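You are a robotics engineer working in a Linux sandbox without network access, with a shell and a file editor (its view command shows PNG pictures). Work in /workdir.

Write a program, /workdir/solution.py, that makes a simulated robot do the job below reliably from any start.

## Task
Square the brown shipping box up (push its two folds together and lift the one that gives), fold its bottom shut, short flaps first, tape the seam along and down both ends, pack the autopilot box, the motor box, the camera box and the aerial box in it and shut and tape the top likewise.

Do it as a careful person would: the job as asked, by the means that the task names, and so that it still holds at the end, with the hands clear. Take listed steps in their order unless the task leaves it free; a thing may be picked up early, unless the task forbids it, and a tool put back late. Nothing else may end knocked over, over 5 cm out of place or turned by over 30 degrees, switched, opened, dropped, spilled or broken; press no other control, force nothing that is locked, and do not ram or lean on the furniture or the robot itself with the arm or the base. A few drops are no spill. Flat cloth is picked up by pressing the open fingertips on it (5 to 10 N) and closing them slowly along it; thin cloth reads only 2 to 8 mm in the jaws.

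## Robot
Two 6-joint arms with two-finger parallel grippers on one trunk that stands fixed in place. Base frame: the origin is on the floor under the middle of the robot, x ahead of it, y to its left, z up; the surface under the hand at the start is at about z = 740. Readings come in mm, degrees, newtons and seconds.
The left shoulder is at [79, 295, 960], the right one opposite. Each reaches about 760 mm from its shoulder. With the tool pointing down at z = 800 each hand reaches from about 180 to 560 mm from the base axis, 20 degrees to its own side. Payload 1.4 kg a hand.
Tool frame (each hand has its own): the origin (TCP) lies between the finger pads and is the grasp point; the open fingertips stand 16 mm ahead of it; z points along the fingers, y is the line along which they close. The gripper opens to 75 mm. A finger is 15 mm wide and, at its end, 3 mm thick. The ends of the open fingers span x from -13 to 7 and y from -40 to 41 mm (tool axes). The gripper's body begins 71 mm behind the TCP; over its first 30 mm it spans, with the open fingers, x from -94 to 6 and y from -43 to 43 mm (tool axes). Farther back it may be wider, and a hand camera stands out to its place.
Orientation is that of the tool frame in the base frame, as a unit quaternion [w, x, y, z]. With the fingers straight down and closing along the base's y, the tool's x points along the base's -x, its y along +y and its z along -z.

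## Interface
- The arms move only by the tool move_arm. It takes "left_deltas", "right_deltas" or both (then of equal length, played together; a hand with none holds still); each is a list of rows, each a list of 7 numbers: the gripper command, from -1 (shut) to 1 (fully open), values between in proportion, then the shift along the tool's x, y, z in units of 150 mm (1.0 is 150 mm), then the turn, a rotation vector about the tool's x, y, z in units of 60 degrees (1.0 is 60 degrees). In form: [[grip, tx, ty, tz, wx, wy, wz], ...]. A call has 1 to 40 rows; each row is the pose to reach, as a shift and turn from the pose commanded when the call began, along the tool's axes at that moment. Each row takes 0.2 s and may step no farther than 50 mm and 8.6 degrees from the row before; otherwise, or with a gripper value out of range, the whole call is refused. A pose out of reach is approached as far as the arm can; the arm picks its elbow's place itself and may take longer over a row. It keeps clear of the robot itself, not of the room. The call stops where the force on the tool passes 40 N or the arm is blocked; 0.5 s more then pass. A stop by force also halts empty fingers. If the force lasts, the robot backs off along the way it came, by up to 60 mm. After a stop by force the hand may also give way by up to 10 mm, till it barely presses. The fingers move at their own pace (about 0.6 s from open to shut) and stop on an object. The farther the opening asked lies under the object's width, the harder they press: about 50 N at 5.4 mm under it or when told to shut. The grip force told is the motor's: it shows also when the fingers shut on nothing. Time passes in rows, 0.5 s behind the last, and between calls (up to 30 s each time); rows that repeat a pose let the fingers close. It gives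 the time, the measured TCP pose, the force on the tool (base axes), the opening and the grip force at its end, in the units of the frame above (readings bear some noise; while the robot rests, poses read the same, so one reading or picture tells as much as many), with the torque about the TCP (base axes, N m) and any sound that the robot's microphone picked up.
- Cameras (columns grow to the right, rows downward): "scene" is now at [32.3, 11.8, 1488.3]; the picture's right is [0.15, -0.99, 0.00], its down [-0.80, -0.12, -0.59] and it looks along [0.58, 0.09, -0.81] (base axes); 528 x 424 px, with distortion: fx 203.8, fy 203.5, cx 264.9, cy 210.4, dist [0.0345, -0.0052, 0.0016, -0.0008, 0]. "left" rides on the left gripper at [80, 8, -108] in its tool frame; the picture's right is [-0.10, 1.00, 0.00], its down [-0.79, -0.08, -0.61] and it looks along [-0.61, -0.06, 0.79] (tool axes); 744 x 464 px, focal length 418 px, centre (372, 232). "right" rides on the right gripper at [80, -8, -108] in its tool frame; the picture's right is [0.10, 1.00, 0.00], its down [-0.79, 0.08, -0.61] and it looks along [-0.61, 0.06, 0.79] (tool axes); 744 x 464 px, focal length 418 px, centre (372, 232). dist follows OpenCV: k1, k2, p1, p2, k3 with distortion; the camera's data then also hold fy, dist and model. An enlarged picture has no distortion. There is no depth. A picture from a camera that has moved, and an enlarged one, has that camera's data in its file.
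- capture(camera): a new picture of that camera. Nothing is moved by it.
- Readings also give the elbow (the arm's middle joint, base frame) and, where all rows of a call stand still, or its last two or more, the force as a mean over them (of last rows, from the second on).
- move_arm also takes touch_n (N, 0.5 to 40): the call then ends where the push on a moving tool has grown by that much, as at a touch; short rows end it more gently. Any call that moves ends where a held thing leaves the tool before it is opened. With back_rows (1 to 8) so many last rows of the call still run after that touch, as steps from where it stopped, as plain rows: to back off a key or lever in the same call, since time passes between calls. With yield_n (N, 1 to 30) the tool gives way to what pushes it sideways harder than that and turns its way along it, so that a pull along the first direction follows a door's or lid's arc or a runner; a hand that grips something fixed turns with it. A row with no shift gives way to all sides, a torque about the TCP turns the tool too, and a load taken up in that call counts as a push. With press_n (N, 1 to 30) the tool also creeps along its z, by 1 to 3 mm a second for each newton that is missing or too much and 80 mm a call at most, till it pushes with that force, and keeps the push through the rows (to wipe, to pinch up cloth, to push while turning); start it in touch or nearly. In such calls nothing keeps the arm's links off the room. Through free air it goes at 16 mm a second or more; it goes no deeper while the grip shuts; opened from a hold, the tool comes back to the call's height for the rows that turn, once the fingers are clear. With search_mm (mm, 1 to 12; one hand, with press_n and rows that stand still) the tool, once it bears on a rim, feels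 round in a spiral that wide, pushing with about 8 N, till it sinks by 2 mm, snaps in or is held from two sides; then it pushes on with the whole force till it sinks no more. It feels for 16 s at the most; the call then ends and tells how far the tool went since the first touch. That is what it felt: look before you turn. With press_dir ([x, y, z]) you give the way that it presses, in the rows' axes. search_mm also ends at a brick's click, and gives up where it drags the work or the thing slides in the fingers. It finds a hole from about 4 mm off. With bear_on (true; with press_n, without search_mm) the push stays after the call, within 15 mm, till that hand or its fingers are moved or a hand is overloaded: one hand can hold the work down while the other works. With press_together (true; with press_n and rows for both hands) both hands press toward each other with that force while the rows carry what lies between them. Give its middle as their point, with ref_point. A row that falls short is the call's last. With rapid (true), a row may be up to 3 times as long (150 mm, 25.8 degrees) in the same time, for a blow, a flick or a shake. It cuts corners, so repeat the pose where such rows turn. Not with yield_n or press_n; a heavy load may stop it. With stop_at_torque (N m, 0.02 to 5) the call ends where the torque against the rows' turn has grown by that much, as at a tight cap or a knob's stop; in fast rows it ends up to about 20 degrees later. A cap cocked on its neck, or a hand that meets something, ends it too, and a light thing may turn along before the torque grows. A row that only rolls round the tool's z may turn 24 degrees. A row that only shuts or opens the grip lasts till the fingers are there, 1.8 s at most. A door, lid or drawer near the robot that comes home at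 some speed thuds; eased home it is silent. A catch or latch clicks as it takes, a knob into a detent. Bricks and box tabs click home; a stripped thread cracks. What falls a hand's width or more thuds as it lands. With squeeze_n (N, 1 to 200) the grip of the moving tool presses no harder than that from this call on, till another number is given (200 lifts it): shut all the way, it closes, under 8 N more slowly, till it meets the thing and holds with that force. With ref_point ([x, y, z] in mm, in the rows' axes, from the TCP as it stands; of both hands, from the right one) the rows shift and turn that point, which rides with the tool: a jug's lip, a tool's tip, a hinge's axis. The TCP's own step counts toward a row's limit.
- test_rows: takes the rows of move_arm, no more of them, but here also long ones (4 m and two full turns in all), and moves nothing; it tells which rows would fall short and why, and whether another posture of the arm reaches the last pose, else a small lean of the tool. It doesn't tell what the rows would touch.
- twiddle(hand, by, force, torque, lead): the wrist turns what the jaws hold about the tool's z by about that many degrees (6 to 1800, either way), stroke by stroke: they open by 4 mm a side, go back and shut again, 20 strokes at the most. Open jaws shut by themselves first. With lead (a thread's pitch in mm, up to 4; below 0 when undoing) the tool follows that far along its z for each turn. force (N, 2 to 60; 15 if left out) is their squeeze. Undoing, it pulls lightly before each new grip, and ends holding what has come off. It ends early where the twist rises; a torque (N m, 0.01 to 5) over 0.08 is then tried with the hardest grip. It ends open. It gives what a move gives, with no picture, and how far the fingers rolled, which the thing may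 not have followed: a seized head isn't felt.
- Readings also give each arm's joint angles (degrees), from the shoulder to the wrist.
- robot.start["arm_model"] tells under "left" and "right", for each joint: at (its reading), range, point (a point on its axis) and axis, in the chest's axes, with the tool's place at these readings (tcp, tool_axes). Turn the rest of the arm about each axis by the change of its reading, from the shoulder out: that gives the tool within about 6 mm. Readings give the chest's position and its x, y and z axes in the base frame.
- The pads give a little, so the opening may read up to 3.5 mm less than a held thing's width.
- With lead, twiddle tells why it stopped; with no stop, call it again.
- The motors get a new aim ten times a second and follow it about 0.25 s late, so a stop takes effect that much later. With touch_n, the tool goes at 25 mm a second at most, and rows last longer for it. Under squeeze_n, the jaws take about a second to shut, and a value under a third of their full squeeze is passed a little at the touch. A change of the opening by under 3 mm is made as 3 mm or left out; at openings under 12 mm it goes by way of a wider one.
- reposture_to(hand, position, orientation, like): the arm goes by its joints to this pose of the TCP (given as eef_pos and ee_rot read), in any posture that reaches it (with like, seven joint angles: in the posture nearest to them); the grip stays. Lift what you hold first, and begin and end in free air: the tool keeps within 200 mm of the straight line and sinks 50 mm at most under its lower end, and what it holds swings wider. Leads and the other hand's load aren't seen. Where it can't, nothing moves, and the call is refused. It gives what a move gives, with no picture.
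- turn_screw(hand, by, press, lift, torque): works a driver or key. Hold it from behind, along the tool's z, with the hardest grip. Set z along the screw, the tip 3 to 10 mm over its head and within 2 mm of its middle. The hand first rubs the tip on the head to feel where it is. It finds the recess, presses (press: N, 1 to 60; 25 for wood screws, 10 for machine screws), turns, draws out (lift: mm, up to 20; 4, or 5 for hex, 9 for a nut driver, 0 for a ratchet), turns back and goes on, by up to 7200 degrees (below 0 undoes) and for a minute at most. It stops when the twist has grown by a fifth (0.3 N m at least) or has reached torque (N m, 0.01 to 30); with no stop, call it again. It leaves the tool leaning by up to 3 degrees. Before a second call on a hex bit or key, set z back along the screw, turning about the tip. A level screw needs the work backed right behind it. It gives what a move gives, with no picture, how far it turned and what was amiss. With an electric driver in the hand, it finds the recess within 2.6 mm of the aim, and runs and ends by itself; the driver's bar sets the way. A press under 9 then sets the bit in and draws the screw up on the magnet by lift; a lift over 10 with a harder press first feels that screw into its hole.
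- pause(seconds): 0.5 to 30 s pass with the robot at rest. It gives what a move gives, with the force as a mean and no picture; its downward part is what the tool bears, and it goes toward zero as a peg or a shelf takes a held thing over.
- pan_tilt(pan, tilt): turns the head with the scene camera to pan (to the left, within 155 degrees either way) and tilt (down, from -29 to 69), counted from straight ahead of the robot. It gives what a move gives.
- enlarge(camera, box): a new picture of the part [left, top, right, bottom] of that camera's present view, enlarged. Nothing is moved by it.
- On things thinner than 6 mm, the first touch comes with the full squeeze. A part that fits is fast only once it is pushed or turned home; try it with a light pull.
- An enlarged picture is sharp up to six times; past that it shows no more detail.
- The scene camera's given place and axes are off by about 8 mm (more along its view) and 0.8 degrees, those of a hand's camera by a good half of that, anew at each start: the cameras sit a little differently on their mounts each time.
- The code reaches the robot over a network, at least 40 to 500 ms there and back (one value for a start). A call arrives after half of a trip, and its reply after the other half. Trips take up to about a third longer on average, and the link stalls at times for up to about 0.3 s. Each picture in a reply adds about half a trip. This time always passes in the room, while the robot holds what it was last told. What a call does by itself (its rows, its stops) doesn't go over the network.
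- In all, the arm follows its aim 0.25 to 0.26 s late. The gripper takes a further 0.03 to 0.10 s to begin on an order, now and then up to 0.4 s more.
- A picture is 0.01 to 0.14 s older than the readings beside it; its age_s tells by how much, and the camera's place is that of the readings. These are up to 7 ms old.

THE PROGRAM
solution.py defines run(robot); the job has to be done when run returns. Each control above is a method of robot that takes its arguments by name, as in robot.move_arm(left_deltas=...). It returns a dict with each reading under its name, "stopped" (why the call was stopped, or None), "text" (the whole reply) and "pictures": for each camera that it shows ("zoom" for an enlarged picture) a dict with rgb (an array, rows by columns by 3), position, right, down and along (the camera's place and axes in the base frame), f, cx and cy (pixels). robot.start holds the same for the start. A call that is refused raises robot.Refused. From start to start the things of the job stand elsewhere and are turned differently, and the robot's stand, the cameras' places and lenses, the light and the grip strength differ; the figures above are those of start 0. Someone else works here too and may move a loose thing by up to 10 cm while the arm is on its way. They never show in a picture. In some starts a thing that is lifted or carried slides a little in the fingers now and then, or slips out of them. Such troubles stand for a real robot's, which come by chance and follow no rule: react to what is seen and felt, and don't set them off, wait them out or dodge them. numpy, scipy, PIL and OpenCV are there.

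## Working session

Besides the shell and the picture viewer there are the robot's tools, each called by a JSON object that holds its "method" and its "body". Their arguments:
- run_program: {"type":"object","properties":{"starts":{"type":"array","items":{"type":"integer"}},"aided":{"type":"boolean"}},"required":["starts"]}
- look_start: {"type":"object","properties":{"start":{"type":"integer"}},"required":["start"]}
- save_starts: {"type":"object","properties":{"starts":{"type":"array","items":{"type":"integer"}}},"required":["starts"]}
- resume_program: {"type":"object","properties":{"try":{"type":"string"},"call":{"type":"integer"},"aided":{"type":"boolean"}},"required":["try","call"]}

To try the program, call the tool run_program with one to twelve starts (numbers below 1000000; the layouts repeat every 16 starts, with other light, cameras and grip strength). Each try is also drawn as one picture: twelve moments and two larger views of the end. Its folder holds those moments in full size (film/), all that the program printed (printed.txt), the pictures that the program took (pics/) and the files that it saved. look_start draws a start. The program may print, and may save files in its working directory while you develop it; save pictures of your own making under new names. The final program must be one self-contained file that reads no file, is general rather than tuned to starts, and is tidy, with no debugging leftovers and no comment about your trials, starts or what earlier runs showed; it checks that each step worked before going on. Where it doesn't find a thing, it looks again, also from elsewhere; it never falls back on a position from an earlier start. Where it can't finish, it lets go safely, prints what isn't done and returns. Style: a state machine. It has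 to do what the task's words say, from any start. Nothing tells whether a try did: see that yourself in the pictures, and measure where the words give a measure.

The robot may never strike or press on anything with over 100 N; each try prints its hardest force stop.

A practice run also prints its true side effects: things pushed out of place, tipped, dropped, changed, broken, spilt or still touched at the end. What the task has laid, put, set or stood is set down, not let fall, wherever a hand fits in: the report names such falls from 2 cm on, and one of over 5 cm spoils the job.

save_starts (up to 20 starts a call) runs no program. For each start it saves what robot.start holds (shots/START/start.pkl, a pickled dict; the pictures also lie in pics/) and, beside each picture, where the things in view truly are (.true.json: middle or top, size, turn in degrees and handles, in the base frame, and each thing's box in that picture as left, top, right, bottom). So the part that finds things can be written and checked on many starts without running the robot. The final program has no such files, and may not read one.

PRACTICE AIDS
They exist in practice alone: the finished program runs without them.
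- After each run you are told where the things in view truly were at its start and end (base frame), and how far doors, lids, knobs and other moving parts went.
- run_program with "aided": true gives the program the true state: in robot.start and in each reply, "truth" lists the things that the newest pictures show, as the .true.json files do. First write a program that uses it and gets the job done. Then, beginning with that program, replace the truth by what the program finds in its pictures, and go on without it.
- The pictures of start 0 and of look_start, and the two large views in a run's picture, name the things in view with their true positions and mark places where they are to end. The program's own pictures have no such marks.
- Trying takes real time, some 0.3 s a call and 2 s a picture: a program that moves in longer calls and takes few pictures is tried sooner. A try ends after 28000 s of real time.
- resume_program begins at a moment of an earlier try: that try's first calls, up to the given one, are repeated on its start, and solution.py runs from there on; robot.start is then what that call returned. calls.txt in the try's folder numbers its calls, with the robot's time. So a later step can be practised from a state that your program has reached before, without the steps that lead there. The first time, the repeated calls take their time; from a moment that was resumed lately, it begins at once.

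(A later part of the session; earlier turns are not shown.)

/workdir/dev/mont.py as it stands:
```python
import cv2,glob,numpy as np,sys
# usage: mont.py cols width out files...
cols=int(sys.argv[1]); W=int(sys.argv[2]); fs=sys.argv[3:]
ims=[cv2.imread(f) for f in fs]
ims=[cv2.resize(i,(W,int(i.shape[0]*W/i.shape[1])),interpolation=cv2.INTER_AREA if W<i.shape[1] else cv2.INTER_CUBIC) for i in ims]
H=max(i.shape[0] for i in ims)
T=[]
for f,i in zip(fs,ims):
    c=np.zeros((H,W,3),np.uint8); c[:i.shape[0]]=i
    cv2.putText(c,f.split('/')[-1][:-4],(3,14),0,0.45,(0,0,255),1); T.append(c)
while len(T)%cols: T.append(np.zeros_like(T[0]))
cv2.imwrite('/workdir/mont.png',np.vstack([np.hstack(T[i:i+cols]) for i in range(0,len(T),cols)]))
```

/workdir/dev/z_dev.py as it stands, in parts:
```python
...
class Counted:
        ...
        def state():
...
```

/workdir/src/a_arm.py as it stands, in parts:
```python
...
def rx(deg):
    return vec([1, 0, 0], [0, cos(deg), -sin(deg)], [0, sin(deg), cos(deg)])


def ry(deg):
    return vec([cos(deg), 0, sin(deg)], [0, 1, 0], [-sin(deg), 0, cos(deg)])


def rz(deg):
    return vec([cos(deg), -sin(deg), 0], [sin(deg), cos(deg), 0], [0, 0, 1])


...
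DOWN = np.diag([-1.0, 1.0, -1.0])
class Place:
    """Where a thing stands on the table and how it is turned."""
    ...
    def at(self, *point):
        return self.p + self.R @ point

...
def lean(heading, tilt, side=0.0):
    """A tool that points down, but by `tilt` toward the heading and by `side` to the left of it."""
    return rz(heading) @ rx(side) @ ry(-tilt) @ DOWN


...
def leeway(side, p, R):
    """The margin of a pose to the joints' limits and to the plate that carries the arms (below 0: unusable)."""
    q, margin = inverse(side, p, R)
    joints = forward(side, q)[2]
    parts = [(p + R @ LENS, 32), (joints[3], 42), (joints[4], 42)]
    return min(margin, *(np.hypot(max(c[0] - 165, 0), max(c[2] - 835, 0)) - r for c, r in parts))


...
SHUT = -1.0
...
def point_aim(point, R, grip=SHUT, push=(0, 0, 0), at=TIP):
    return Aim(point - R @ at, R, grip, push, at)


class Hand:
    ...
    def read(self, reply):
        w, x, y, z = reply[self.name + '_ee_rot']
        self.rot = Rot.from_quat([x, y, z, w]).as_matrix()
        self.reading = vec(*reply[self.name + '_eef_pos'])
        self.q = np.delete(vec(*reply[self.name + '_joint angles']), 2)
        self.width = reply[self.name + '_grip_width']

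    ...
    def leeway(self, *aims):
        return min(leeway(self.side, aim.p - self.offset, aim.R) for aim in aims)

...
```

```bash
cd /workdir; cat dev/z_dev.py dev/build.sh dev/S.py dev/st.py dev/ed.py dev/dry.py; python3 dev/lay.py
```

```text
# ================================================================ development only
import base64, pickle, re, sys, traceback, zlib
np.set_printoptions(precision=1, suppress=True, linewidth=200)
_LOG, _ST = open('log.txt', 'w'), open('state.txt', 'w')
DEV = dict(n=0, t=0.0, truth={}, reply=None)


def log(*a):
    s = ' '.join(str(x) for x in a)
    print(re.sub(r'-0\b(?!\.\d)', '0', re.sub(r' +', ' ', s.replace('. ', ' ').replace('.]', ']'))).replace('[ ', '['), file=_LOG, flush=True)


class Counted:
    def __init__(self, robot):
        self._r, self.start, self.Refused = robot, robot.start, robot.Refused

    def __getattr__(self, name):
        def call(**k):
            out = getattr(self._r, name)(**k)
            DEV['n'] += 1; DEV['t'] = out.get('clock', DEV['t']); DEV['reply'] = out
            odd = [l for l in out.get('text', '').splitlines() if re.search('short|reach|clear of|limit|slid|gave way|backed', l) and not out.get('stopped')]
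            if odd: log('   TEXT #%d' % DEV['n'], ' | '.join(odd)[:260])
            if 'truth' in out:
                DEV['truth'] = {t['name'].replace('brown shipping box', 'B').replace(' flap', '').replace(' bottom', '_b').replace(' top', '_t'): t for t in out['truth']}
            return out
        return call


def freeze(o):
    if isinstance(o, np.ndarray): return ('nd', o.tolist(), str(o.dtype))
    if isinstance(o, np.generic): return o.item()
    if isinstance(o, (Place, Aim, Thing, Grasp)): return ('obj', type(o).__name__, freeze(vars(o)))
    if callable(o): return ('fn', o.__name__)
    if isinstance(o, dict): return {k: freeze(v) for k, v in o.items()}
    if isinstance(o, list): return [freeze(v) for v in o]
    if isinstance(o, tuple): return ('tu', [freeze(v) for v in o])
    return o


def thaw(o):
    if isinstance(o, dict): return {k: thaw(v) for k, v in o.items()}
    if isinstance(o, list): return [thaw(v) for v in o]
    if isinstance(o, tuple):
        if o[0] == 'nd': return np.array(o[1], o[2])
        if o[0] == 'fn': return globals()[o[1]]
        if o[0] == 'tu': return tuple(thaw(v) for v in o[1])
        x = object.__new__(globals()[o[1]]); vars(x).update(thaw(o[2])); return x
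    return o


def dump(job, state):
    d = dict(job={k: v for k, v in vars(job).items() if k not in ('rig', 'left', 'right', 'hands', 'eye', 'held', 'visits') and not callable(v)},
             held=job.held and job.held.name, hands=[vars(h) for h in job.hands], eye={k: getattr(job.eye, k) for k in ('shift', 'twist', 'tints')})
    print(DEV['n'], state, base64.b64encode(zlib.compress(pickle.dumps(freeze(d), 2))).decode(), file=_ST, flush=True)


def angles():
    return ' '.join('%s=%.0f' % (n[2:].replace(' wall', 'W'), t['now']) for n, t in sorted(DEV['truth'].items()) if abs(t.get('now', 0)) > 2.5 and n not in ('B back wall', 'B right wall'))


def true_place(thing):
    T = DEV['truth']
    if thing.name == 'shipping box':
        if thing.shape is carton:
            t = T.get('B inside'); b = T.get('B')
            if t: return Place(*t['top'][:2], t['yaw'])
            return None
        t = T.get('B')
    else:
        t = T.get(next((k for k in T if 'tape gun' in k), '') if thing.name == 'tape gun' else thing.name + ' box')
    return t and Place(*t['centre'][:2], t['yaw'])


def instrument(job):
    rig = job.rig
    go, glance, find, cal, tipf = rig.go, job.glance, View.find, job.eye.calibrate, View.fingertip

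    def go2(*legs, **k):
        ok = go(*legs, **k)
        fr = [f for f in traceback.extract_stack()[:-1] if f.name not in ('do', 'travel', 'go2')][-1]
        used = [h for h in job.hands if any(h in getattr(l, 'aims', l) for l in legs)]
        r = DEV['reply']
        if fr.name not in ('settle', 'ease', 'roll') or not ok or rig.heard: log('    .%s:%d #%d t%.0f' % (fr.name, fr.lineno, DEV['n'], DEV['t']), *('%s%s e%s r%.0f F%s w%.0f' % (h.name[0].upper(), np.round(h.point(h.aim.at)), np.round(h.error()), np.degrees(Rot.from_matrix(h.rot.T @ h.aim.R).magnitude()), np.round(r[h.name + '_contact_force']), h.width) for h in used),
            rig.heard.replace('heard: ', '!'), '' if ok else 'STOP ' + str(rig.stopped)[:200])
        return ok

    def snap(tag='', cams=()):
        job.eye.look(np.concatenate(job.box.solids()), 90)
        r = DEV['reply']
        log('   snap #%d' % DEV['n'], tag, angles(), {k: DEV['truth']['B'].get(k) for k in ('centre', 'yaw', 'tilt')} if 'B' in DEV['truth'] else '', *('q%s T%s' % (np.round(h.q), r[h.name + '_torque']) for h in job.hands if h.name + '_torque' in r))
        for c in cams: rig.robot.capture(camera=c)
    globals()['snap'] = snap

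    def find2(self, thing, seeds, loose=()):
        out = find(self, thing, seeds, loose)
        DEV['fit'] = out; DEV['agree'] = DEV.get('agree', []) + [round(float(out[0]), 2)]
        return out

    def glance2(thing, *a, **k):
        DEV['agree'] = []
        ok = glance(thing, *a, **k)
        p, t = thing.place, true_place(thing)
        err = 'err(%.0f %.0f %.0f)' % (p.x - t.x, p.y - t.y, wrap(p.yaw - t.yaw, min(thing.period, 180))) if t else ''
        log('  see #%d' % DEV['n'], thing.name.split()[0], 'ok' if ok else 'NO', DEV['agree'], '(%.0f %.0f %.0f)' % (p.x, p.y, p.yaw), np.round(thing.form) if thing is job.box else '', err, angles() if thing is job.box else '')
        return ok

    def confirm2(thing, hand):
        DEV['agree'] = []; was = thing.place
        try: return confirm(thing, hand)
        finally:
            p, t = DEV['fit'][1], true_place(thing)
            log('  hand #%d' % DEV['n'], thing.name.split()[0], DEV['agree'], 'vs scene (%.0f %.0f %.0f)' % (p.x - was.x, p.y - was.y, wrap(p.yaw - was.yaw, 180)), t and 'err(%.0f %.0f %.0f)' % (p.x - t.x, p.y - t.y, wrap(p.yaw - t.yaw, 180)), 'z', np.round(hand.rot[:, 2] * 100))
    confirm, job.confirm = job.confirm, confirm2

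    def cal2(s):
        cal(s)
        e = job.eye
        res = [(v.pixels(v.origin + (t + h.offset - v.origin - e.shift) @ e.twist) - px) / v.scale(t) for v, h, t, px in s]
        log('  cal', len(s), 'shift', e.shift, 'twist', np.degrees(Rot.from_matrix(e.twist).as_rotvec()), 'off', *(h.offset for h in job.hands), 'res', np.round(np.ravel(res)))

    def tip2(self, hand):
        px = tipf(self, hand)
        log('    tip #%d' % DEV['n'], hand.name, px, None if px is None else (px - self.pixels(hand.point())) / self.scale(hand.point()))
        return px

    rig.go, job.glance, View.find, job.eye.calibrate, View.fingertip = go2, glance2, find2, cal2, tip2

    def staged(name, fn):
        def state():
            if name in STOP_AT and DEV.setdefault('seen', {}).get(name, 0) >= STOP_AT[name]:
                dump(job, name); log('== stop before', name, '#%d t%.0f' % (DEV['n'], DEV['t'])); return None
            DEV.setdefault('seen', {})[name] = DEV.get('seen', {}).get(name, 0) + 1
            dump(job, name); log('== %s #%d t%.0f' % (name, DEV['n'], DEV['t']))
            try:
                return fn()
            except Exception as e:
                log('!! %s' % type(e).__name__, str(e)[:250], [(f.name, f.lineno) for f in traceback.extract_tb(e.__traceback__)][1:])
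                if DEV.setdefault('tr', []).append(1) or len(DEV['tr']) > STOP_AT.get('!', 99): return None
                raise
        return state
    for name in STATES:
        if hasattr(job, name): setattr(job, name, staged(name, getattr(job, name)))


STATES = 'calibrate survey clear drag square check_square overbend stand short_flaps ready_gun swivel long_flaps hold tape tape_seam tape_end lay pack stow_gun finish recover'.split()


def run(robot):
    job = Job(Counted(robot)); state = 'calibrate'
    if robot.start.get('clock', 0) > 1:
        R = [(r, thaw(pickle.loads(zlib.decompress(base64.b64decode(r[2]))))) for r in RESUME]
        r, d = min(R, key=lambda r: sum(np.linalg.norm(v['reading'] - h.reading) for h, v in zip(job.hands, r[1]['hands'])))
        DEV['n'], state = int(r[0]), r[1]
        vars(job).update(d['job']); vars(job.eye).update(d['eye'])
        job.held = next((t for t in job.loose + [job.gun, job.box] if t.name == d['held']), None)
        for h, v in zip(job.hands, d['hands']): vars(h).update(v); h.bulk = np.reshape(h.bulk, (-1, 4))
        job.eye.turn(*HEAD)
        if not isinstance(job.taping, dict): job.taping = {'bottom': job.taping, 'top': Place(450, -115, -36)}
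        for k, v in vars(Job(robot)).items(): vars(job).setdefault(k, v)
    instrument(job)
    job.run(state)
    log('== end #%d t%.0f' % (DEV['n'], DEV['t']))
#!/bin/bash
# build.sh final | build.sh "{'stand':0}" [TRY:CALL[:STATE] ...]
cd /workdir
cat src/*.py > solution.py
if [ "$1" != final ]; then
  echo "STOP_AT = ${1:-{\}}" >> solution.py; shift
  echo "RESUME = []" >> solution.py
  for a in "$@"; do IFS=: read t c s <<< "$a"; l=($(grep "^$c " runs/$t/state.txt | tail -1)); [ -z "${l[2]}" ] && echo NO STATE $a
    echo "RESUME += [('${l[0]}', '${s:-${l[1]}}', '${l[2]}')]" >> solution.py; done
  cat dev/z_dev.py >> solution.py
fi
python3 -m py_compile solution.py
import glob,pickle,json
exec(''.join(open(f).read() for f in sorted(glob.glob('/workdir/src/*.py'))))
np.set_printoptions(precision=0,suppress=True,linewidth=200)
class _R:
    start=pickle.load(open('/workdir/shots/3/start.pkl','rb'))
job=Job(_R()); L,R=job.hands
def lw(h,a): return '%s%s%.0f'%(h.name[0],h.joints(a.p,a.R),h.leeway(a))
# st.py TRY [CALL]: job state
import sys,pickle,zlib,base64
L=[l.split() for l in open('/workdir/runs/%s/state.txt'%sys.argv[1])]
l=[x for x in L if len(sys.argv)<3 or x[0]==sys.argv[2]][-1]
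d=pickle.loads(zlib.decompress(base64.b64decode(l[2])))['job']
def P(p): return p and '(%.0f %.0f %.0f)'%(p[2]['x'],p[2]['y'],p[2]['yaw'])
print(l[0],l[1],'box',P(d['box'][2]['place']),*[(k,P(d[k])) for k in ('station','packing','taping','gun_home')])
A,B,C,D,M,Z='src/a_arm.py','src/b_eye.py','src/c_job.py','src/d_job.py','src/e_main.py','dev/z_dev.py'
import os; os.chdir('/workdir')
def sub(f,a,b):
    s=open(f).read(); assert s.count(a)==1,(f,s.count(a),a); open(f,'w').write(s.replace(a,b))
def fn(f,name,new):
    """replace a method by new text"""
    import re
    s=open(f).read(); m=re.search(r'^( *)(@staticmethod\n *)?def %s\(.*\n'%name,s,re.M); assert m,name
    ind=len(m.group(1)); e=re.search(r'\n+(?= {0,%d}\S)|\Z'%ind,s[m.end():])
    open(f,'w').write(s[:m.start()]+new.strip('\n')+s[m.end()+e.start():])
"""dry run of solution.py (dev build) with stub perception: dry.py LAYOUT [STATE]"""
import sys, pickle, os, json, glob, time, numpy as np
sys.path.insert(0,'/workdir'); n=int(sys.argv[1]); os.makedirs(f'/tmp/dry{n}',exist_ok=True); os.chdir(f'/tmp/dry{n}')
import solution as S
from scipy.spatial.transform import Rotation as Rot
EDGE=[(315,525),(215,325),(185,340),(250,485),(235,485),(220,490),(175,350),(325,490),(265,525),(265,325),(225,485),(250,390),(175,525),(310,485),(280,380),(300,485)][n]
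T={}
for f in glob.glob(f'/workdir/shots/{n}/pics/*.true.json'): T.update({t['name']:t for t in json.load(open(f))['things']})
if os.path.exists('/workdir/dev/extra.json'): X=json.load(open('/workdir/dev/extra.json')).get(str(n),{})
else: X={}
class Fake:
    class Refused(Exception): pass
    def __init__(s):
        s.start=pickle.load(open(f'/workdir/shots/{n}/start.pkl','rb')); s.r=dict(s.start); s.r.update(stopped=None,text='',clock=0); s.r.pop('truth',0); s.cmd={h:(np.array(s.r[h+'_eef_pos']),Rot.from_quat(np.roll(s.r[h+'_ee_rot'],-1)).as_matrix()) for h in ('left','right')}
    def move_arm(s,**k):
        for h in job.hands:
            if h.name+'_deltas' in k:
                rows=k[h.name+'_deltas']; assert len(rows)<=40
                p,R=h.aim.p,h.aim.R
                s.r[h.name+'_eef_pos']=list(p); s.r[h.name+'_ee_rot']=list(np.roll(Rot.from_matrix(R).as_quat(),1)); s.r[h.name+'_joint angles']=list(np.insert(h.joints(p,R),2,0))
                s.r[h.name+'_grip_width']=max(37.5*(1+rows[-1][0]),s.thick())
        s.r['clock']+=.2*len(rows)+.7; s.r['text']='heard: rip snap' if HEAR[0] else ''
        return dict(s.r)
    def thick(s):
        f=sys._getframe()
        while f:
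            if f.f_code.co_name in ('pick',) : return f.f_locals['grasp'].width
            if f.f_code.co_name in ('take_gun',) : return 22
            if f.f_code.co_name in ('stand','swivel','long_flaps') : return 2.5
            f=f.f_back
        return job.held.form[1] if job.held and job.held.form else 22 if job.held else 0
    def pause(s,seconds): s.r['clock']+=seconds; return dict(s.r)
    def __getattr__(s,n): return lambda **k: dict(s.r)
HEAR=[True]
job=S.Job(S.Counted(Fake()))
def true(th):
    k={'shipping box':'brown shipping box','tape gun':'red tape gun'}.get(th.name,th.name+' box')
    if k in X: return S.Place(*X[k])
    if k in T: return S.Place(*T[k]['centre'][:2],T[k]['yaw'])
    return S.Place(*{'brown shipping box':(420,-313 if n==1 else -130,0),'red tape gun':(500,-600 if n in (2,11,14) else -470,0)}[k])
class V:
    light=np.zeros((5,5))
    def sample(s,im,grid): return (grid[...,0]>EDGE[0])&(grid[...,1]<EDGE[1])&(grid[...,1]>EDGE[1]-1200)&~((grid[...,0]>(565 if n==6 else 700))&(grid[...,1]<-20))
    def any(s,*a): pass
    def hide(s,*a): pass
    def cover(s,*a): return np.zeros((5,5),np.uint8)
    def fingertip(s,h): return np.zeros(2)
def glance(th,loose=()):
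    th.place=th.place or true(th)
    if loose==(0,0,15): th.form=th.form[:2]+(90.,)
    return True
job.confirm=lambda th,h: (S.DEV.update(fit=(1,th.place)), th.place)[1]
job.glance=glance; job.search=lambda th,*a: glance(th); job.tell_ends=lambda: None
job.eye.look=lambda *a: V(); job.eye.turn=lambda *a: None
S.instrument(job); S.snap=lambda *a: None; job.eye.calibrate=lambda s: None
for name in ('in_box','taped','flaps_down'):
    if hasattr(job,name): setattr(job,name,lambda *a: True)
t=time.time(); job.run(); 
L=open('log.txt').read().splitlines()
print(n,'cpu %.0f'%(time.time()-t),'t %.0f'%S.DEV['t'],'calls',S.DEV['n'],' '.join(l.split()[1] if l.split()[1]!='stop' else '|' for l in L if l.startswith('=='))[17:].replace('short_flaps','sh').replace('long_flaps','lo').replace('check_square','cs'),*[l for l in L if l.startswith('!!')][:1])
0 bro(480,-45,-90) aut(521,154,-159) mot(712,251,121) cam(673,111,44) aer(602,276,-121) f203 [32, 12, 1488]
1 aut(307,15,-75) mot(243,-93,-96) cam(407,35,126) aer(556,53,-120) red(420,-653,-20) f272 [18, -30, 1479]
2 bro(433,-257,-90) aut(479,141,-3) mot(324,155,19) cam(385,-77,33) aer(539,46,-146) f266 [21, -14, 1478]
3 bro(433,-64,-90) aut(334,151,113) mot(576,230,79) cam(478,144,5) aer(615,132,-86) f196 [24, -4, 1479]
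4 bro(406,-73,-60) aut(319,166,80) mot(428,309,86) cam(341,288,-178) aer(480,168,-115) f259 [22, 10, 1477]
5 bro(365,-161,-78) aut(351,182,-93) mot(647,125,15) cam(528,95,-65) aer(477,302,-38) f262 [35, -10, 1491]
6 bro(279,-163,-76) aut(461,-108,83) mot(404,94,108) cam(302,110,57) aer(573,82,-11) red(417,-525,-4) lea(699,-212,-78) f204 [16, -22, 1475]
7 bro(517,-102,-82) aut(574,237,15) mot(379,159,-34) cam(491,109,153) aer(611,132,28) f225 [27, 10, 1482]
8 bro(432,-5,-74) aut(319,204,-103) mot(700,182,86) cam(434,303,-150) aer(536,270,127) f236 [28, 9, 1484]
9 bro(439,-217,-60) aut(618,56,27) mot(471,-26,-90) cam(331,7,-120) aer(367,169,8) red(575,-629,-2) lea(759,-245,-84) f218 [25, -29, 1485]
10 aut(303,138,-158) mot(379,233,-9) cam(422,124,-176) aer(539,126,7) red(414,-470,-10) f198 [25, 8, 1480]
11 bro(420,-237,-101) aut(427,19,-172) mot(641,4,-121) cam(499,112,165) aer(611,157,-99) f251 [37, -18, 1496]
12 bro(460,26,-81) aut(297,362,94) mot(429,304,-36) cam(603,285,-61) aer(256,121,-14) f198 [21, 24, 1480]
13 bro(546,-91,-114) aut(555,270,-180) mot(742,173,-57) cam(522,129,-35) aer(414,181,-175) f248 [29, -4, 1484]
14 bro(536,-253,-109) aut(379,40,-156) mot(500,53,118) cam(338,-90,-161) aer(565,204,-149) f247 [25, -3, 1479]
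15 bro(523,-105,-96) aut(482,142,-44) mot(442,344,-57) cam(638,44,52) aer(656,183,163) f271 [31, 14, 1488]Traceback (most recent call last):
  File "/workdir/dev/lay.py", line 7, in <module>
    print(c, T['leaflet'])
             ~^^^^^^^^^^^
KeyError: 'leaflet'
```

```bash
cd /workdir; cat runs/061_start3/log.txt | cut -c1-220 | tail -120; ls runs/061_start3 runs/061_start3/pics | head -60
```

```text
== tape #198 t374
 .park:756 #199 t377 R[80 -526 979] e[0 2 2] r1 F[0 -1 2] w0 
 see #200 tape ok [0.84] (473 -435 54) 
 .take_gun:1289 #201 t380 R[453 -487 812] e[-2 2 0] r0 F[-5 2 1] w60 
 .take_gun:1291 #205 t385 R[458 -478 756] e[-4 1 2] r1 F[0 0 0] w60 
 .take_gun:1294 #208 t389 R[460 -476 753] e[-2 3 0] r1 F[-2 1 2] w22 
 .take_gun:1302 #209 t390 R[465 -478 795] e[3 1 2] r1 F[2 -3 -5] w22 
 .tape:1386 #211 t403 R[590 -101 911] e[5 7 13] r2 F[-4 0 -6] w22 
 .land:1349 #213 t405 R[580 -102 856] e[5 1 5] r1 F[7 0 -3] w22 
 .land:1351 #216 t410 R[560 -98 854] e[7 -6 3] r1 F[12 -4 -3] w22 !rip 
 .land:1349 #218 t412 R[577 -104 855] e[2 -1 4] r1 F[-6 0 -6] w22 
 .land:1351 #220 t416 R[554 -93 851] e[0 0 0] r1 F[12 -4 -3] w22 
 .roll:1365 #225 t421 R[550 -95 873] e[-4 -3 -8] r2 F[7 -5 -6] w22 !rip 
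 .roll:1365 #229 t425 R[548 -95 896] e[-6 -3 -9] r2 F[7 -5 -6] w22 !rip 
 .tape:1391 #231 t428 R[570 -99 961] e[5 -1 4] r1 F[-8 -1 -9] w22 
== tape_seam #231 t428
 .land:1349 #233 t430 R[534 -83 948] e[-2 0 -6] r2 F[6 0 -2] w22 
 .land:1351 #236 t434 R[529 -86 919] e[-8 -3 -11] r2 F[6 1 4] w22 !rip 
 .land:1349 #238 t436 R[538 -83 958] e[2 1 3] r1 F[-3 -1 -7] w22 
 .land:1351 #241 t440 R[538 -83 929] e[1 0 -1] r0 F[3 0 7] w22 
 .roll:1365 #245 t444 R[529 -78 930] e[21 -9 -1] r4 F[0 -1 3] w22 !rip 
 .roll:1365 #248 t447 R[510 -68 930] e[23 -10 0] r4 F[4 0 6] w22 !rip 
 .roll:1365 #250 t448 R[495 -61 930] e[22 -10 0] r4 F[4 0 5] w22 !rip 
 .roll_over:1377 #255 t454 R[451 -40 950] e[0 0 -4] r0 F[-3 0 -6] w22 
 .land:1349 #257 t456 R[543 -76 950] e[1 -2 -5] r0 F[-6 0 -7] w22 
 .land:1351 #260 t460 R[542 -75 931] e[1 -1 0] r0 F[3 0 9] w22 
 .roll_over:1377 #274 t474 R[457 -28 959] e[1 2 4] r0 F[-6 -3 -7] w22 
 .land:1349 #276 t476 R[532 -96 953] e[0 -3 -2] r0 F[-7 -1 -8] w22 
 .land:1351 #278 t480 R[533 -93 930] e[1 0 0] r0 F[0 -1 4] w22 !snap, rip 
 .tape_seam:1401 #280 t483 L[369 119 975] e[-6 3 3] r1 F[2 -2 1] w0 
 .stand_aside:753 #281 t486 L[303 415 1001] e[-1 -1 4] r1 F[-2 -2 -2] w0 
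 .roll:1365 #283 t488 R[527 -88 931] e[10 -2 0] r2 F[2 0 4] w22 !rip 
 .roll:1365 #286 t490 R[509 -78 931] e[13 -3 0] r2 F[3 -1 4] w22 !rip 
 .roll:1365 #288 t492 R[494 -70 931] e[12 -3 0] r2 F[3 0 5] w22 !rip 
 .roll:1365 #291 t495 R[472 -61 931] e[12 -4 0] r2 F[3 -1 4] w22 !rip 
 .roll:1365 #293 t497 R[459 -52 931] e[13 -3 0] r2 F[2 0 5] w22 !rip 
 .roll:1365 #294 t498 R[446 -49 930] e[7 -3 0] r2 F[4 0 6] w22 !rip 
 .roll:1365 #297 t501 R[421 -39 929] e[4 -4 -1] r1 F[3 1 6] w22 !rip 
== tape_end #297 t501
 .tape_end:1420 #299 t504 R[303 24 950] e[0 1 2] r1 F[0 -1 -2] w22 !snap 
 .tape_end:1421 #300 t508 L[474 -5 962] e[0 1 -1] r0 F[-6 3 -1] w0 
 .tape_end:1422 #301 t511 L[469 -7 919] e[-5 0 1] r1 F[0 1 16] w0 
 .land:1349 #303 t513 R[303 23 910] e[-1 0 0] r1 F[-1 0 -1] w22 
 .land:1351 #304 t515 R[336 -9 918] e[11 -21 8] r5 F[-5 3 -6] w22 !rip 
 .land:1349 #306 t517 R[304 21 911] e[0 -2 2] r1 F[1 -3 -5] w22 
 .land:1351 #308 t520 R[330 8 913] e[4 -5 3] r1 F[-6 3 -5] w22 
 .roll:1365 #311 t523 R[332 6 901] e[6 -6 10] r2 F[-7 4 -2] w22 !rip 
 .roll:1365 #314 t526 R[332 5 882] e[7 -7 9] r3 F[-8 3 -2] w22 !rip 
 .tape_end:1428 #315 t528 R[335 6 879] e[10 -6 6] r2 F[-4 2 -7] w22 
 .tape_end:1428 #316 t528 R[336 9 880] e[11 -3 7] r2 F[-3 3 -6] w22 !snap 
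 .tape_end:1430 #317 t532 L[472 -8 961] e[-1 -2 -2] r1 F[-1 0 -2] w0 R[302 29 967] e[0 5 3] r1 F[0 0 -7] w22 
 tape 18 True True -11.0 [-34.3 17 -12.1]
 .stand_aside:753 #318 t535 L[305 418 997] e[1 2 0] r0 F[4 2 1] w0 
 .leave_gun:1307 #320 t546 R[459 -475 800] e[-3 2 7] r2 F[-3 2 -4] w22 
 .leave_gun:1309 #322 t548 R[465 -477 759] e[3 0 6] r1 F[0 -1 -2] w22 
 .leave_gun:1312 #323 t551 R[456 -491 818] e[3 -2 -4] r1 F[0 1 -2] w60 
 .stand_aside:753 #324 t555 R[306 -416 1001] e[0 0 2] r0 F[1 -1 2] w0 
== lay #324 t555
 .stand_aside:753 #325 t556 L[304 418 997] e[0 2 -1] r0 F[2 1 1] w0 R[306 -416 1001] e[0 0 2] r0 F[2 0 1] w0 
 see #326 shipping ok [0.84, 0.84] (460 -50 -22) [177 90 90] err(5 0 2) back_b=90 front_b=90 leftW=88 left_b=94 right_b=91
!! Trouble the left hand finds no way to [285 -96 852] [('lay', 1165), ('travel', 750), ('travel', 370), ('route', 277)]
== end #326 t556
runs/061_start3:
calls.txt
film
film.png
log.txt
pics
printed.txt
solution.py
state.txt

runs/061_start3/pics:
236_zoom.json
236_zoom.png
238_scene.json
238_scene.png
240_zoom.json
240_zoom.png
373_zoom.json
373_zoom.png
```

View /workdir/runs/061_start3/pics/373_zoom.png

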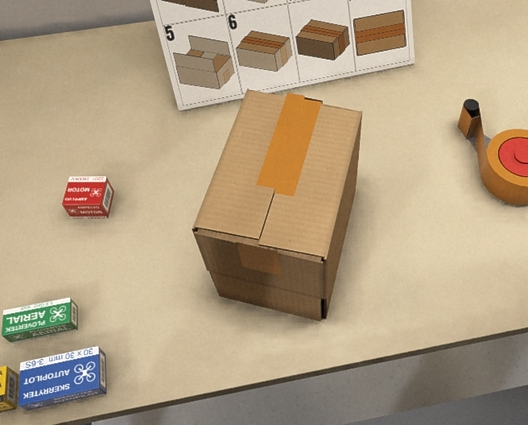

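```bash
cd /workdir; cat runs/061_start3/printed.txt | tail -30; sed -n '240,256p' runs/061_start3/calls.txt | cut -c1-260; ls runs/061_start3/film
```

```text
240 437.8 s move_arm
241 439.8 s move_arm
242 440.8 s move_arm
243 441.7 s move_arm
244 442.7 s move_arm
245 443.7 s move_arm
246 444.7 s move_arm
247 445.7 s move_arm
248 446.7 s move_arm
249 447.6 s move_arm
250 448.5 s move_arm
251 449.5 s move_arm
252 450.4 s move_arm
253 451.4 s move_arm
254 452.7 s move_arm
255 453.6 s move_arm
256 454.8 s move_arm
00_318s.png
01_336s.png
02_353s.png
03_372s.png
04_374s.png
05_399s.png
06_444s.png
07_468s.png
08_492s.png
09_520s.png
10_548s.png
11_556s.png
```

```bash
cd /workdir; cat > dev/st.py <<'E'
# st.py TRY [CALL]: job state
import sys,pickle,zlib,base64
L=[l.split() for l in open('/workdir/runs/%s/state.txt'%sys.argv[1])]
def P(p): return p and '(%.0f %.0f %.0f)'%(p[2]['x'],p[2]['y'],p[2]['yaw'])
for l in [x for x in L if len(sys.argv)<3 or x[0]==sys.argv[2]]:
    d=pickle.loads(zlib.decompress(base64.b64decode(l[2])))['job']
    print(l[0],l[1],'box',P(d['box'][2]['place']),*[(k,P(d[k])) for k in ('station','packing','gun_home')])
E
python3 dev/st.py 061_start3; head -20 runs/061_start3/log.txt | cut -c1-200; grep -n "see #" runs/060_start3/log.txt | tail -5; python3 dev/mont.py 3 500 runs/061_start3/film/0[5-9]* runs/061_start3/film/10*
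```

```text
198 tape box (442 -35 -27) ('station', '(458 -50 -90)') ('packing', '(390 15 -90)') ('gun_home', '(528 -435 5)')
231 tape_seam box (442 -35 -27) ('station', '(458 -50 -90)') ('packing', '(390 15 -90)') ('gun_home', '(528 -435 5)')
297 tape_end box (442 -35 -27) ('station', '(458 -50 -90)') ('packing', '(390 15 -90)') ('gun_home', '(528 -435 5)')
324 lay box (442 -35 -27) ('station', '(458 -50 -90)') ('packing', '(390 15 -90)') ('gun_home', '(528 -435 5)')
== tape #198 t374
 .park:756 #199 t377 R[80 -526 979] e[0 2 2] r1 F[0 -1 2] w0 
 see #200 tape ok [0.84] (473 -435 54) 
 .take_gun:1289 #201 t380 R[453 -487 812] e[-2 2 0] r0 F[-5 2 1] w60 
 .take_gun:1291 #205 t385 R[458 -478 756] e[-4 1 2] r1 F[0 0 0] w60 
 .take_gun:1294 #208 t389 R[460 -476 753] e[-2 3 0] r1 F[-2 1 2] w22 
 .take_gun:1302 #209 t390 R[465 -478 795] e[3 1 2] r1 F[2 -3 -5] w22 
 .tape:1386 #211 t403 R[590 -101 911] e[5 7 13] r2 F[-4 0 -6] w22 
 .land:1349 #213 t405 R[580 -102 856] e[5 1 5] r1 F[7 0 -3] w22 
 .land:1351 #216 t410 R[560 -98 854] e[7 -6 3] r1 F[12 -4 -3] w22 !rip 
 .land:1349 #218 t412 R[577 -104 855] e[2 -1 4] r1 F[-6 0 -6] w22 
 .land:1351 #220 t416 R[554 -93 851] e[0 0 0] r1 F[12 -4 -3] w22 
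 .roll:1365 #225 t421 R[550 -95 873] e[-4 -3 -8] r2 F[7 -5 -6] w22 !rip 
 .roll:1365 #229 t425 R[548 -95 896] e[-6 -3 -9] r2 F[7 -5 -6] w22 !rip 
 .tape:1391 #231 t428 R[570 -99 961] e[5 -1 4] r1 F[-8 -1 -9] w22 
== tape_seam #231 t428
 .land:1349 #233 t430 R[534 -83 948] e[-2 0 -6] r2 F[6 0 -2] w22 
 .land:1351 #236 t434 R[529 -86 919] e[-8 -3 -11] r2 F[6 1 4] w22 !rip 
 .land:1349 #238 t436 R[538 -83 958] e[2 1 3] r1 F[-3 -1 -7] w22 
 .land:1351 #241 t440 R[538 -83 929] e[1 0 -1] r0 F[3 0 7] w22 
13: see #189 shipping ok [0.84] (448 -43 -25) [177 90 45] err(3 1 3) front_b=40 leftW=88 left_b=94 right_b=90
18: see #196 shipping ok [0.93] (442 -35 -27) [177 90 90] err(-1 7 0) back_b=90 front_b=90 leftW=87 left_b=94 right_b=91
21: see #198 tape ok [0.85] (472 -434 55) 
```

View /workdir/mont.png

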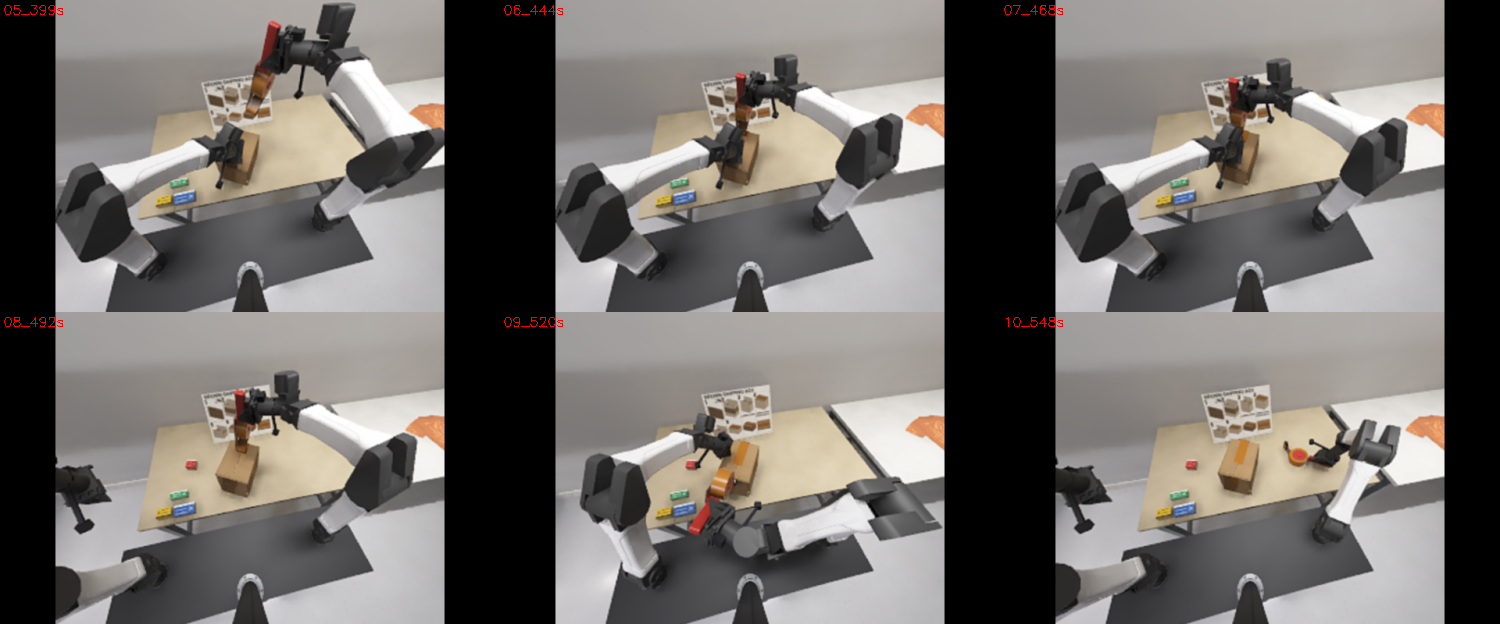

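```bash
cd /workdir; cat > /tmp/k.py <<'E'
exec(open('/workdir/dev/S.py').read())
def pin(h,place,v,z,pitch,ln=33,wide=0):
    inward=place.R[:,0]*h.side
    Rm=place.R@rx(pitch)@ry(-ln*h.side)@rz(90)@DOWN
    return point_aim(place.at(0,v,z)-inward*(113+wide),Rm,SHUT)
for pl in (Place(460,-50,-22),Place(445,-40,-30),Place(470,-60,-36),Place(480,-50,-18),Place(440,-50,-45)):
    print(pl.x,pl.y,pl.yaw)
    for h in (L,R):
        print('  ',h.name,*['%d:%.0f/%.0f/%.0f'%(p,h.leeway(pin(h,pl,-58,88,p)),h.leeway(pin(h,pl,-58,88,p,wide=22)),h.leeway(pin(h,pl,-58,190,p,wide=22))) for p in range(-20,81,10)])
for x in (320,350,400,450,480):
  for z in (90,165):
    pl=Place(x,15,-90)
    print(x,z,*[h.name[0]+' '+' '.join('%d:%.0f'%(p,h.leeway(pin(h,pl,0,z,p))) for p in range(-10,61,10)) for h in (L,R)])
E
python3 /tmp/k.py
```

```text
460 -50 -22
   left -20:-4/-5/-5 -10:-2/-4/-4 0:-1/-3/-3 10:-0/-3/-3 20:-1/-4/-4 30:-3/-6/-6 40:-6/-9/-9 50:-11/-15/-15 60:-18/-22/-22 70:-29/-33/-33 80:-50/-47/-58
   right -20:-163/-180/-196 -10:-145/-162/-181 0:-125/-143/-164 10:-106/-125/-148 20:-88/-107/-131 30:-72/-92/-116 40:-58/-78/-101 50:-47/-69/-89 60:-42/-64/-81 70:-45/-67/-79 80:-57/-79/-84
445 -40 -30
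   left -20:6/5/5 -10:8/7/7 0:10/8/8 10:10/8/8 20:10/8/8 30:9/6/6 40:5/-8/3 50:-3/-22/-1 60:-4/-21/-9 70:-15/-21/-21 80:-35/-39/-39
   right -20:-134/-150/-166 -10:-113/-129/-148 0:-90/-107/-129 10:-68/-85/-109 20:-45/-63/-89 30:-24/-43/-69 40:-2/-25/-50 50:9/-10/-33 60:14/2/-20 70:12/-0/-24 80:-4/-25/-38
470 -60 -36
   left -20:15/14/14 -10:17/17/17 0:19/18/18 10:20/19/19 20:21/20/20 30:21/20/20 40:21/6/19 50:16/-2/18 60:16/-1/14 70:14/2/7 80:-2/-12/-12
   right -20:-139/-153/-170 -10:-116/-131/-151 0:-93/-109/-131 10:-69/-86/-110 20:-45/-63/-89 30:-23/-41/-68 40:3/-21/-47 50:15/3/-28 60:21/11/-16 70:15/12/-8 80:7/-2/-20
480 -50 -18
   left -20:-7/-9/-9 -10:-5/-7/-7 0:-4/-6/-6 10:-3/-6/-6 20:-4/-7/-7 30:-6/-9/-9 40:-9/-12/-12 50:-14/-18/-18 60:-21/-25/-25 70:-35/-35/-49 80:-52/-53/-64
   right -20:-190/-208/-223 -10:-172/-190/-208 0:-155/-173/-194 10:-138/-157/-178 20:-121/-141/-164 30:-107/-127/-150 40:-95/-116/-137 50:-87/-108/-127 60:-84/-106/-121 70:-88/-110/-120 80:-99/-120/-124
440 -50 -45
   left -20:26/27/27 -10:28/28/28 0:29/29/29 10:30/30/30 20:31/31/31 30:16/11/31 40:-6/-11/32 50:-18/-32/32 60:-18/-32/24 70:-14/-30/15 80:-8/-23/3
   right -20:-87/-99/-117 -10:-61/-74/-96 0:-34/-48/-74 10:-8/-21/-49 20:12/4/-24 30:25/19/-4 40:36/30/10 50:31/31/22 60:23/23/23 70:16/15/15 80:8/7/7
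320 90 l -10:46 0:52 10:42 20:33 30:24 40:4 50:-8 60:-7 r -10:49 0:53 10:43 20:34 30:24 40:4 50:-8 60:-7
320 165 l -10:31 0:41 10:51 20:43 30:34 40:25 50:17 60:8 r -10:34 0:44 10:53 20:44 30:36 40:27 50:19 60:10
350 90 l -10:42 0:55 10:49 20:40 30:30 40:21 50:13 60:5 r -10:45 0:57 10:51 20:41 30:32 40:23 50:15 60:8
350 165 l -10:27 0:39 10:50 20:49 30:40 40:31 50:22 60:13 r -10:30 0:42 10:53 20:50 30:41 40:32 50:23 60:15
400 90 l -10:35 0:48 10:58 20:52 30:42 40:32 50:23 60:16 r -10:37 0:51 10:59 20:53 30:43 40:34 50:26 60:19
400 165 l -10:20 0:34 10:46 20:59 30:50 40:40 50:31 60:22 r -10:23 0:36 10:49 20:62 30:52 40:42 50:33 60:24
450 90 l -10:25 0:41 10:56 20:59 30:54 40:44 50:35 60:28 r -10:27 0:43 10:58 20:61 30:56 40:46 50:37 60:30
450 165 l -10:10 0:26 10:41 20:55 30:61 40:52 50:41 60:32 r -10:12 0:28 10:43 20:57 30:64 40:53 50:43 60:34
480 90 l -10:16 0:35 10:51 20:59 30:61 40:52 50:42 60:35 r -10:18 0:36 10:53 20:61 30:63 40:53 50:44 60:37
480 165 l -10:-0 0:20 10:37 20:52 30:61 40:59 50:48 60:39 r -10:0 0:22 10:38 20:54 30:63 40:60 50:50 60:41
```

```bash
cd /workdir; cat > /tmp/k.py <<'E'
exec(open('/workdir/dev/S.py').read())
def pin(h,place,v,z,pitch,ln=33,wide=0):
    inward=place.R[:,0]*h.side
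    Rm=place.R@rx(pitch)@ry(-ln*h.side)@rz(90)@DOWN
    return point_aim(place.at(0,v,z)-inward*(113+wide),Rm,SHUT)
for c in ((460,-50),(480,-70),(430,-30)):
  for yaw in (-10,-25,-45,-60,-70,-80):
    pl=Place(*c,yaw)
    print(c,yaw,'L',*['%d/%d:%.0f'%(t,s,min(L.leeway(point_aim(pl.at(70,81+o,z),lean(yaw,t,-s))) for o,z in((0,152),(25,152),(25,200)))) for t in (30,42,55) for s in (10,22)],
      'R',*['%d:%.0f'%(t,min(R.leeway(point_aim(pl.at(-70,-81-o,z),lean(yaw+90,t))) for o,z in((0,152),(25,152),(25,200)))) for t in (35,45)])
for pl in (Place(460,-50,-55),Place(480,-70,-55),Place(430,-30,-55),Place(460,-50,-65),Place(520,-120,-65),Place(520,20,-65),Place(400,-120,-65)):
    print(pl.x,pl.y,pl.yaw)
    for h in (L,R):
        print('  ',h.name,*['%d:%.0f/%.0f/%.0f'%(p,h.leeway(pin(h,pl,-58,88,p)),h.leeway(pin(h,pl,-58,88,p,wide=22)),h.leeway(pin(h,pl,-58,190,p,wide=22))) for p in range(0,61,10)])
E
python3 /tmp/k.py
```

```text
(460, -50) -10 L 30/10:30 30/22:40 42/10:55 42/22:62 55/10:71 55/22:66 R 35:38 45:45
(460, -50) -25 L 30/10:-12 30/22:-1 42/10:41 42/22:44 55/10:65 55/22:67 R 35:50 45:40
(460, -50) -45 L 30/10:-59 30/22:-70 42/10:4 42/22:-15 55/10:46 55/22:42 R 35:47 45:36
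(460, -50) -60 L 30/10:-93 30/22:-115 42/10:-43 42/22:-63 55/10:23 55/22:6 R 35:52 45:41
(460, -50) -70 L 30/10:-115 30/22:-143 42/10:-68 42/22:-94 55/10:-16 55/22:-38 R 35:53 45:48
(460, -50) -80 L 30/10:-134 30/22:-168 42/10:-92 42/22:-125 55/10:-45 55/22:-72 R 35:47 45:57
(480, -70) -10 L 30/10:8 30/22:25 42/10:45 42/22:52 55/10:66 55/22:71 R 35:35 45:40
(480, -70) -25 L 30/10:-37 30/22:-31 42/10:27 42/22:31 55/10:56 55/22:58 R 35:48 45:44
(480, -70) -45 L 30/10:-84 30/22:-95 42/10:-30 42/22:-39 55/10:33 55/22:28 R 35:48 45:37
(480, -70) -60 L 30/10:-118 30/22:-140 42/10:-68 42/22:-87 55/10:-13 55/22:-29 R 35:52 45:40
(480, -70) -70 L 30/10:-140 30/22:-168 42/10:-93 42/22:-119 55/10:-41 55/22:-62 R 35:55 45:46
(480, -70) -80 L 30/10:-160 30/22:-194 42/10:-118 42/22:-149 55/10:-70 55/22:-97 R 35:49 45:55
(430, -30) -10 L 30/10:43 30/22:51 42/10:65 42/22:72 55/10:60 55/22:57 R 35:41 45:46
(430, -30) -25 L 30/10:29 30/22:31 42/10:56 42/22:58 55/10:69 55/22:68 R 35:45 45:36
(430, -30) -45 L 30/10:-27 30/22:-38 42/10:33 42/22:27 55/10:60 55/22:57 R 35:45 45:34
(430, -30) -60 L 30/10:-60 30/22:-82 42/10:-10 42/22:-30 55/10:43 55/22:34 R 35:52 45:40
(430, -30) -70 L 30/10:-81 30/22:-110 42/10:-35 42/22:-61 55/10:27 55/22:5 R 35:51 45:48
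(430, -30) -80 L 30/10:-101 30/22:-134 42/10:-59 42/22:-91 55/10:-12 55/22:-39 R 35:45 45:54
460 -50 -55
   left 0:45/42/47 10:44/39/48 20:42/36/49 30:30/22/48 40:12/2/45 50:5/-8/43 60:5/-7/35
   right 0:-17/-29/-55 10:9/2/-28 20:25/20/-4 30:39/34/13 40:39/39/28 50:33/32/32 60:27/26/26
480 -70 -55
   left 0:45/46/46 10:46/46/47 20:48/43/49 30:46/35/51 40:31/19/51 50:25/12/46 60:25/13/36
   right 0:-36/-48/-74 10:-3/-19/-47 20:17/11/-19 30:32/27/5 40:39/38/21 50:32/32/32 60:26/25/25
430 -30 -55
   left 0:38/33/47 10:35/31/45 20:33/28/43 30:13/11/41 40:-9/-11/39 50:-25/-32/37 60:-25/-32/32
   right 0:2/-4/-28 10:19/14/-10 20:33/28/8 30:45/42/22 40:40/39/35 50:34/33/33 60:28/27/27
460 -50 -65
   left 0:52/47/56 10:46/42/55 20:41/37/50 30:37/32/45 40:22/14/40 50:15/6/35 60:16/7/30
   right 0:10/5/-23 10:26/22/0 20:41/37/16 30:46/46/31 40:42/41/41 50:38/36/36 60:33/31/31
520 -120 -65
   left 0:56/57/52 10:57/59/59 20:60/60/61 30:60/55/64 40:56/50/61 50:52/46/55 60:49/43/50
   right 0:-39/-51/-76 10:-3/-20/-48 20:20/14/-18 30:36/30/9 40:39/39/26 50:33/33/33 60:27/26/26
520 20 -65
   left 0:62/58/48 10:54/50/57 20:46/43/56 30:40/36/48 40:33/29/41 50:28/23/34 60:23/18/27
   right 0:-42/-49/-75 10:5/-12/-41 20:34/30/4 30:49/48/30 40:46/45/45 50:43/42/42 60:41/39/39
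400 -120 -65
   left 0:45/44/47 10:46/41/48 20:32/31/49 30:11/11/49 40:-11/-11/47 50:-32/-32/44 60:-32/-32/36
   right 0:17/14/-6 10:28/25/5 20:39/35/14 30:45/45/24 40:39/38/33 50:32/31/31 60:25/24/24
```

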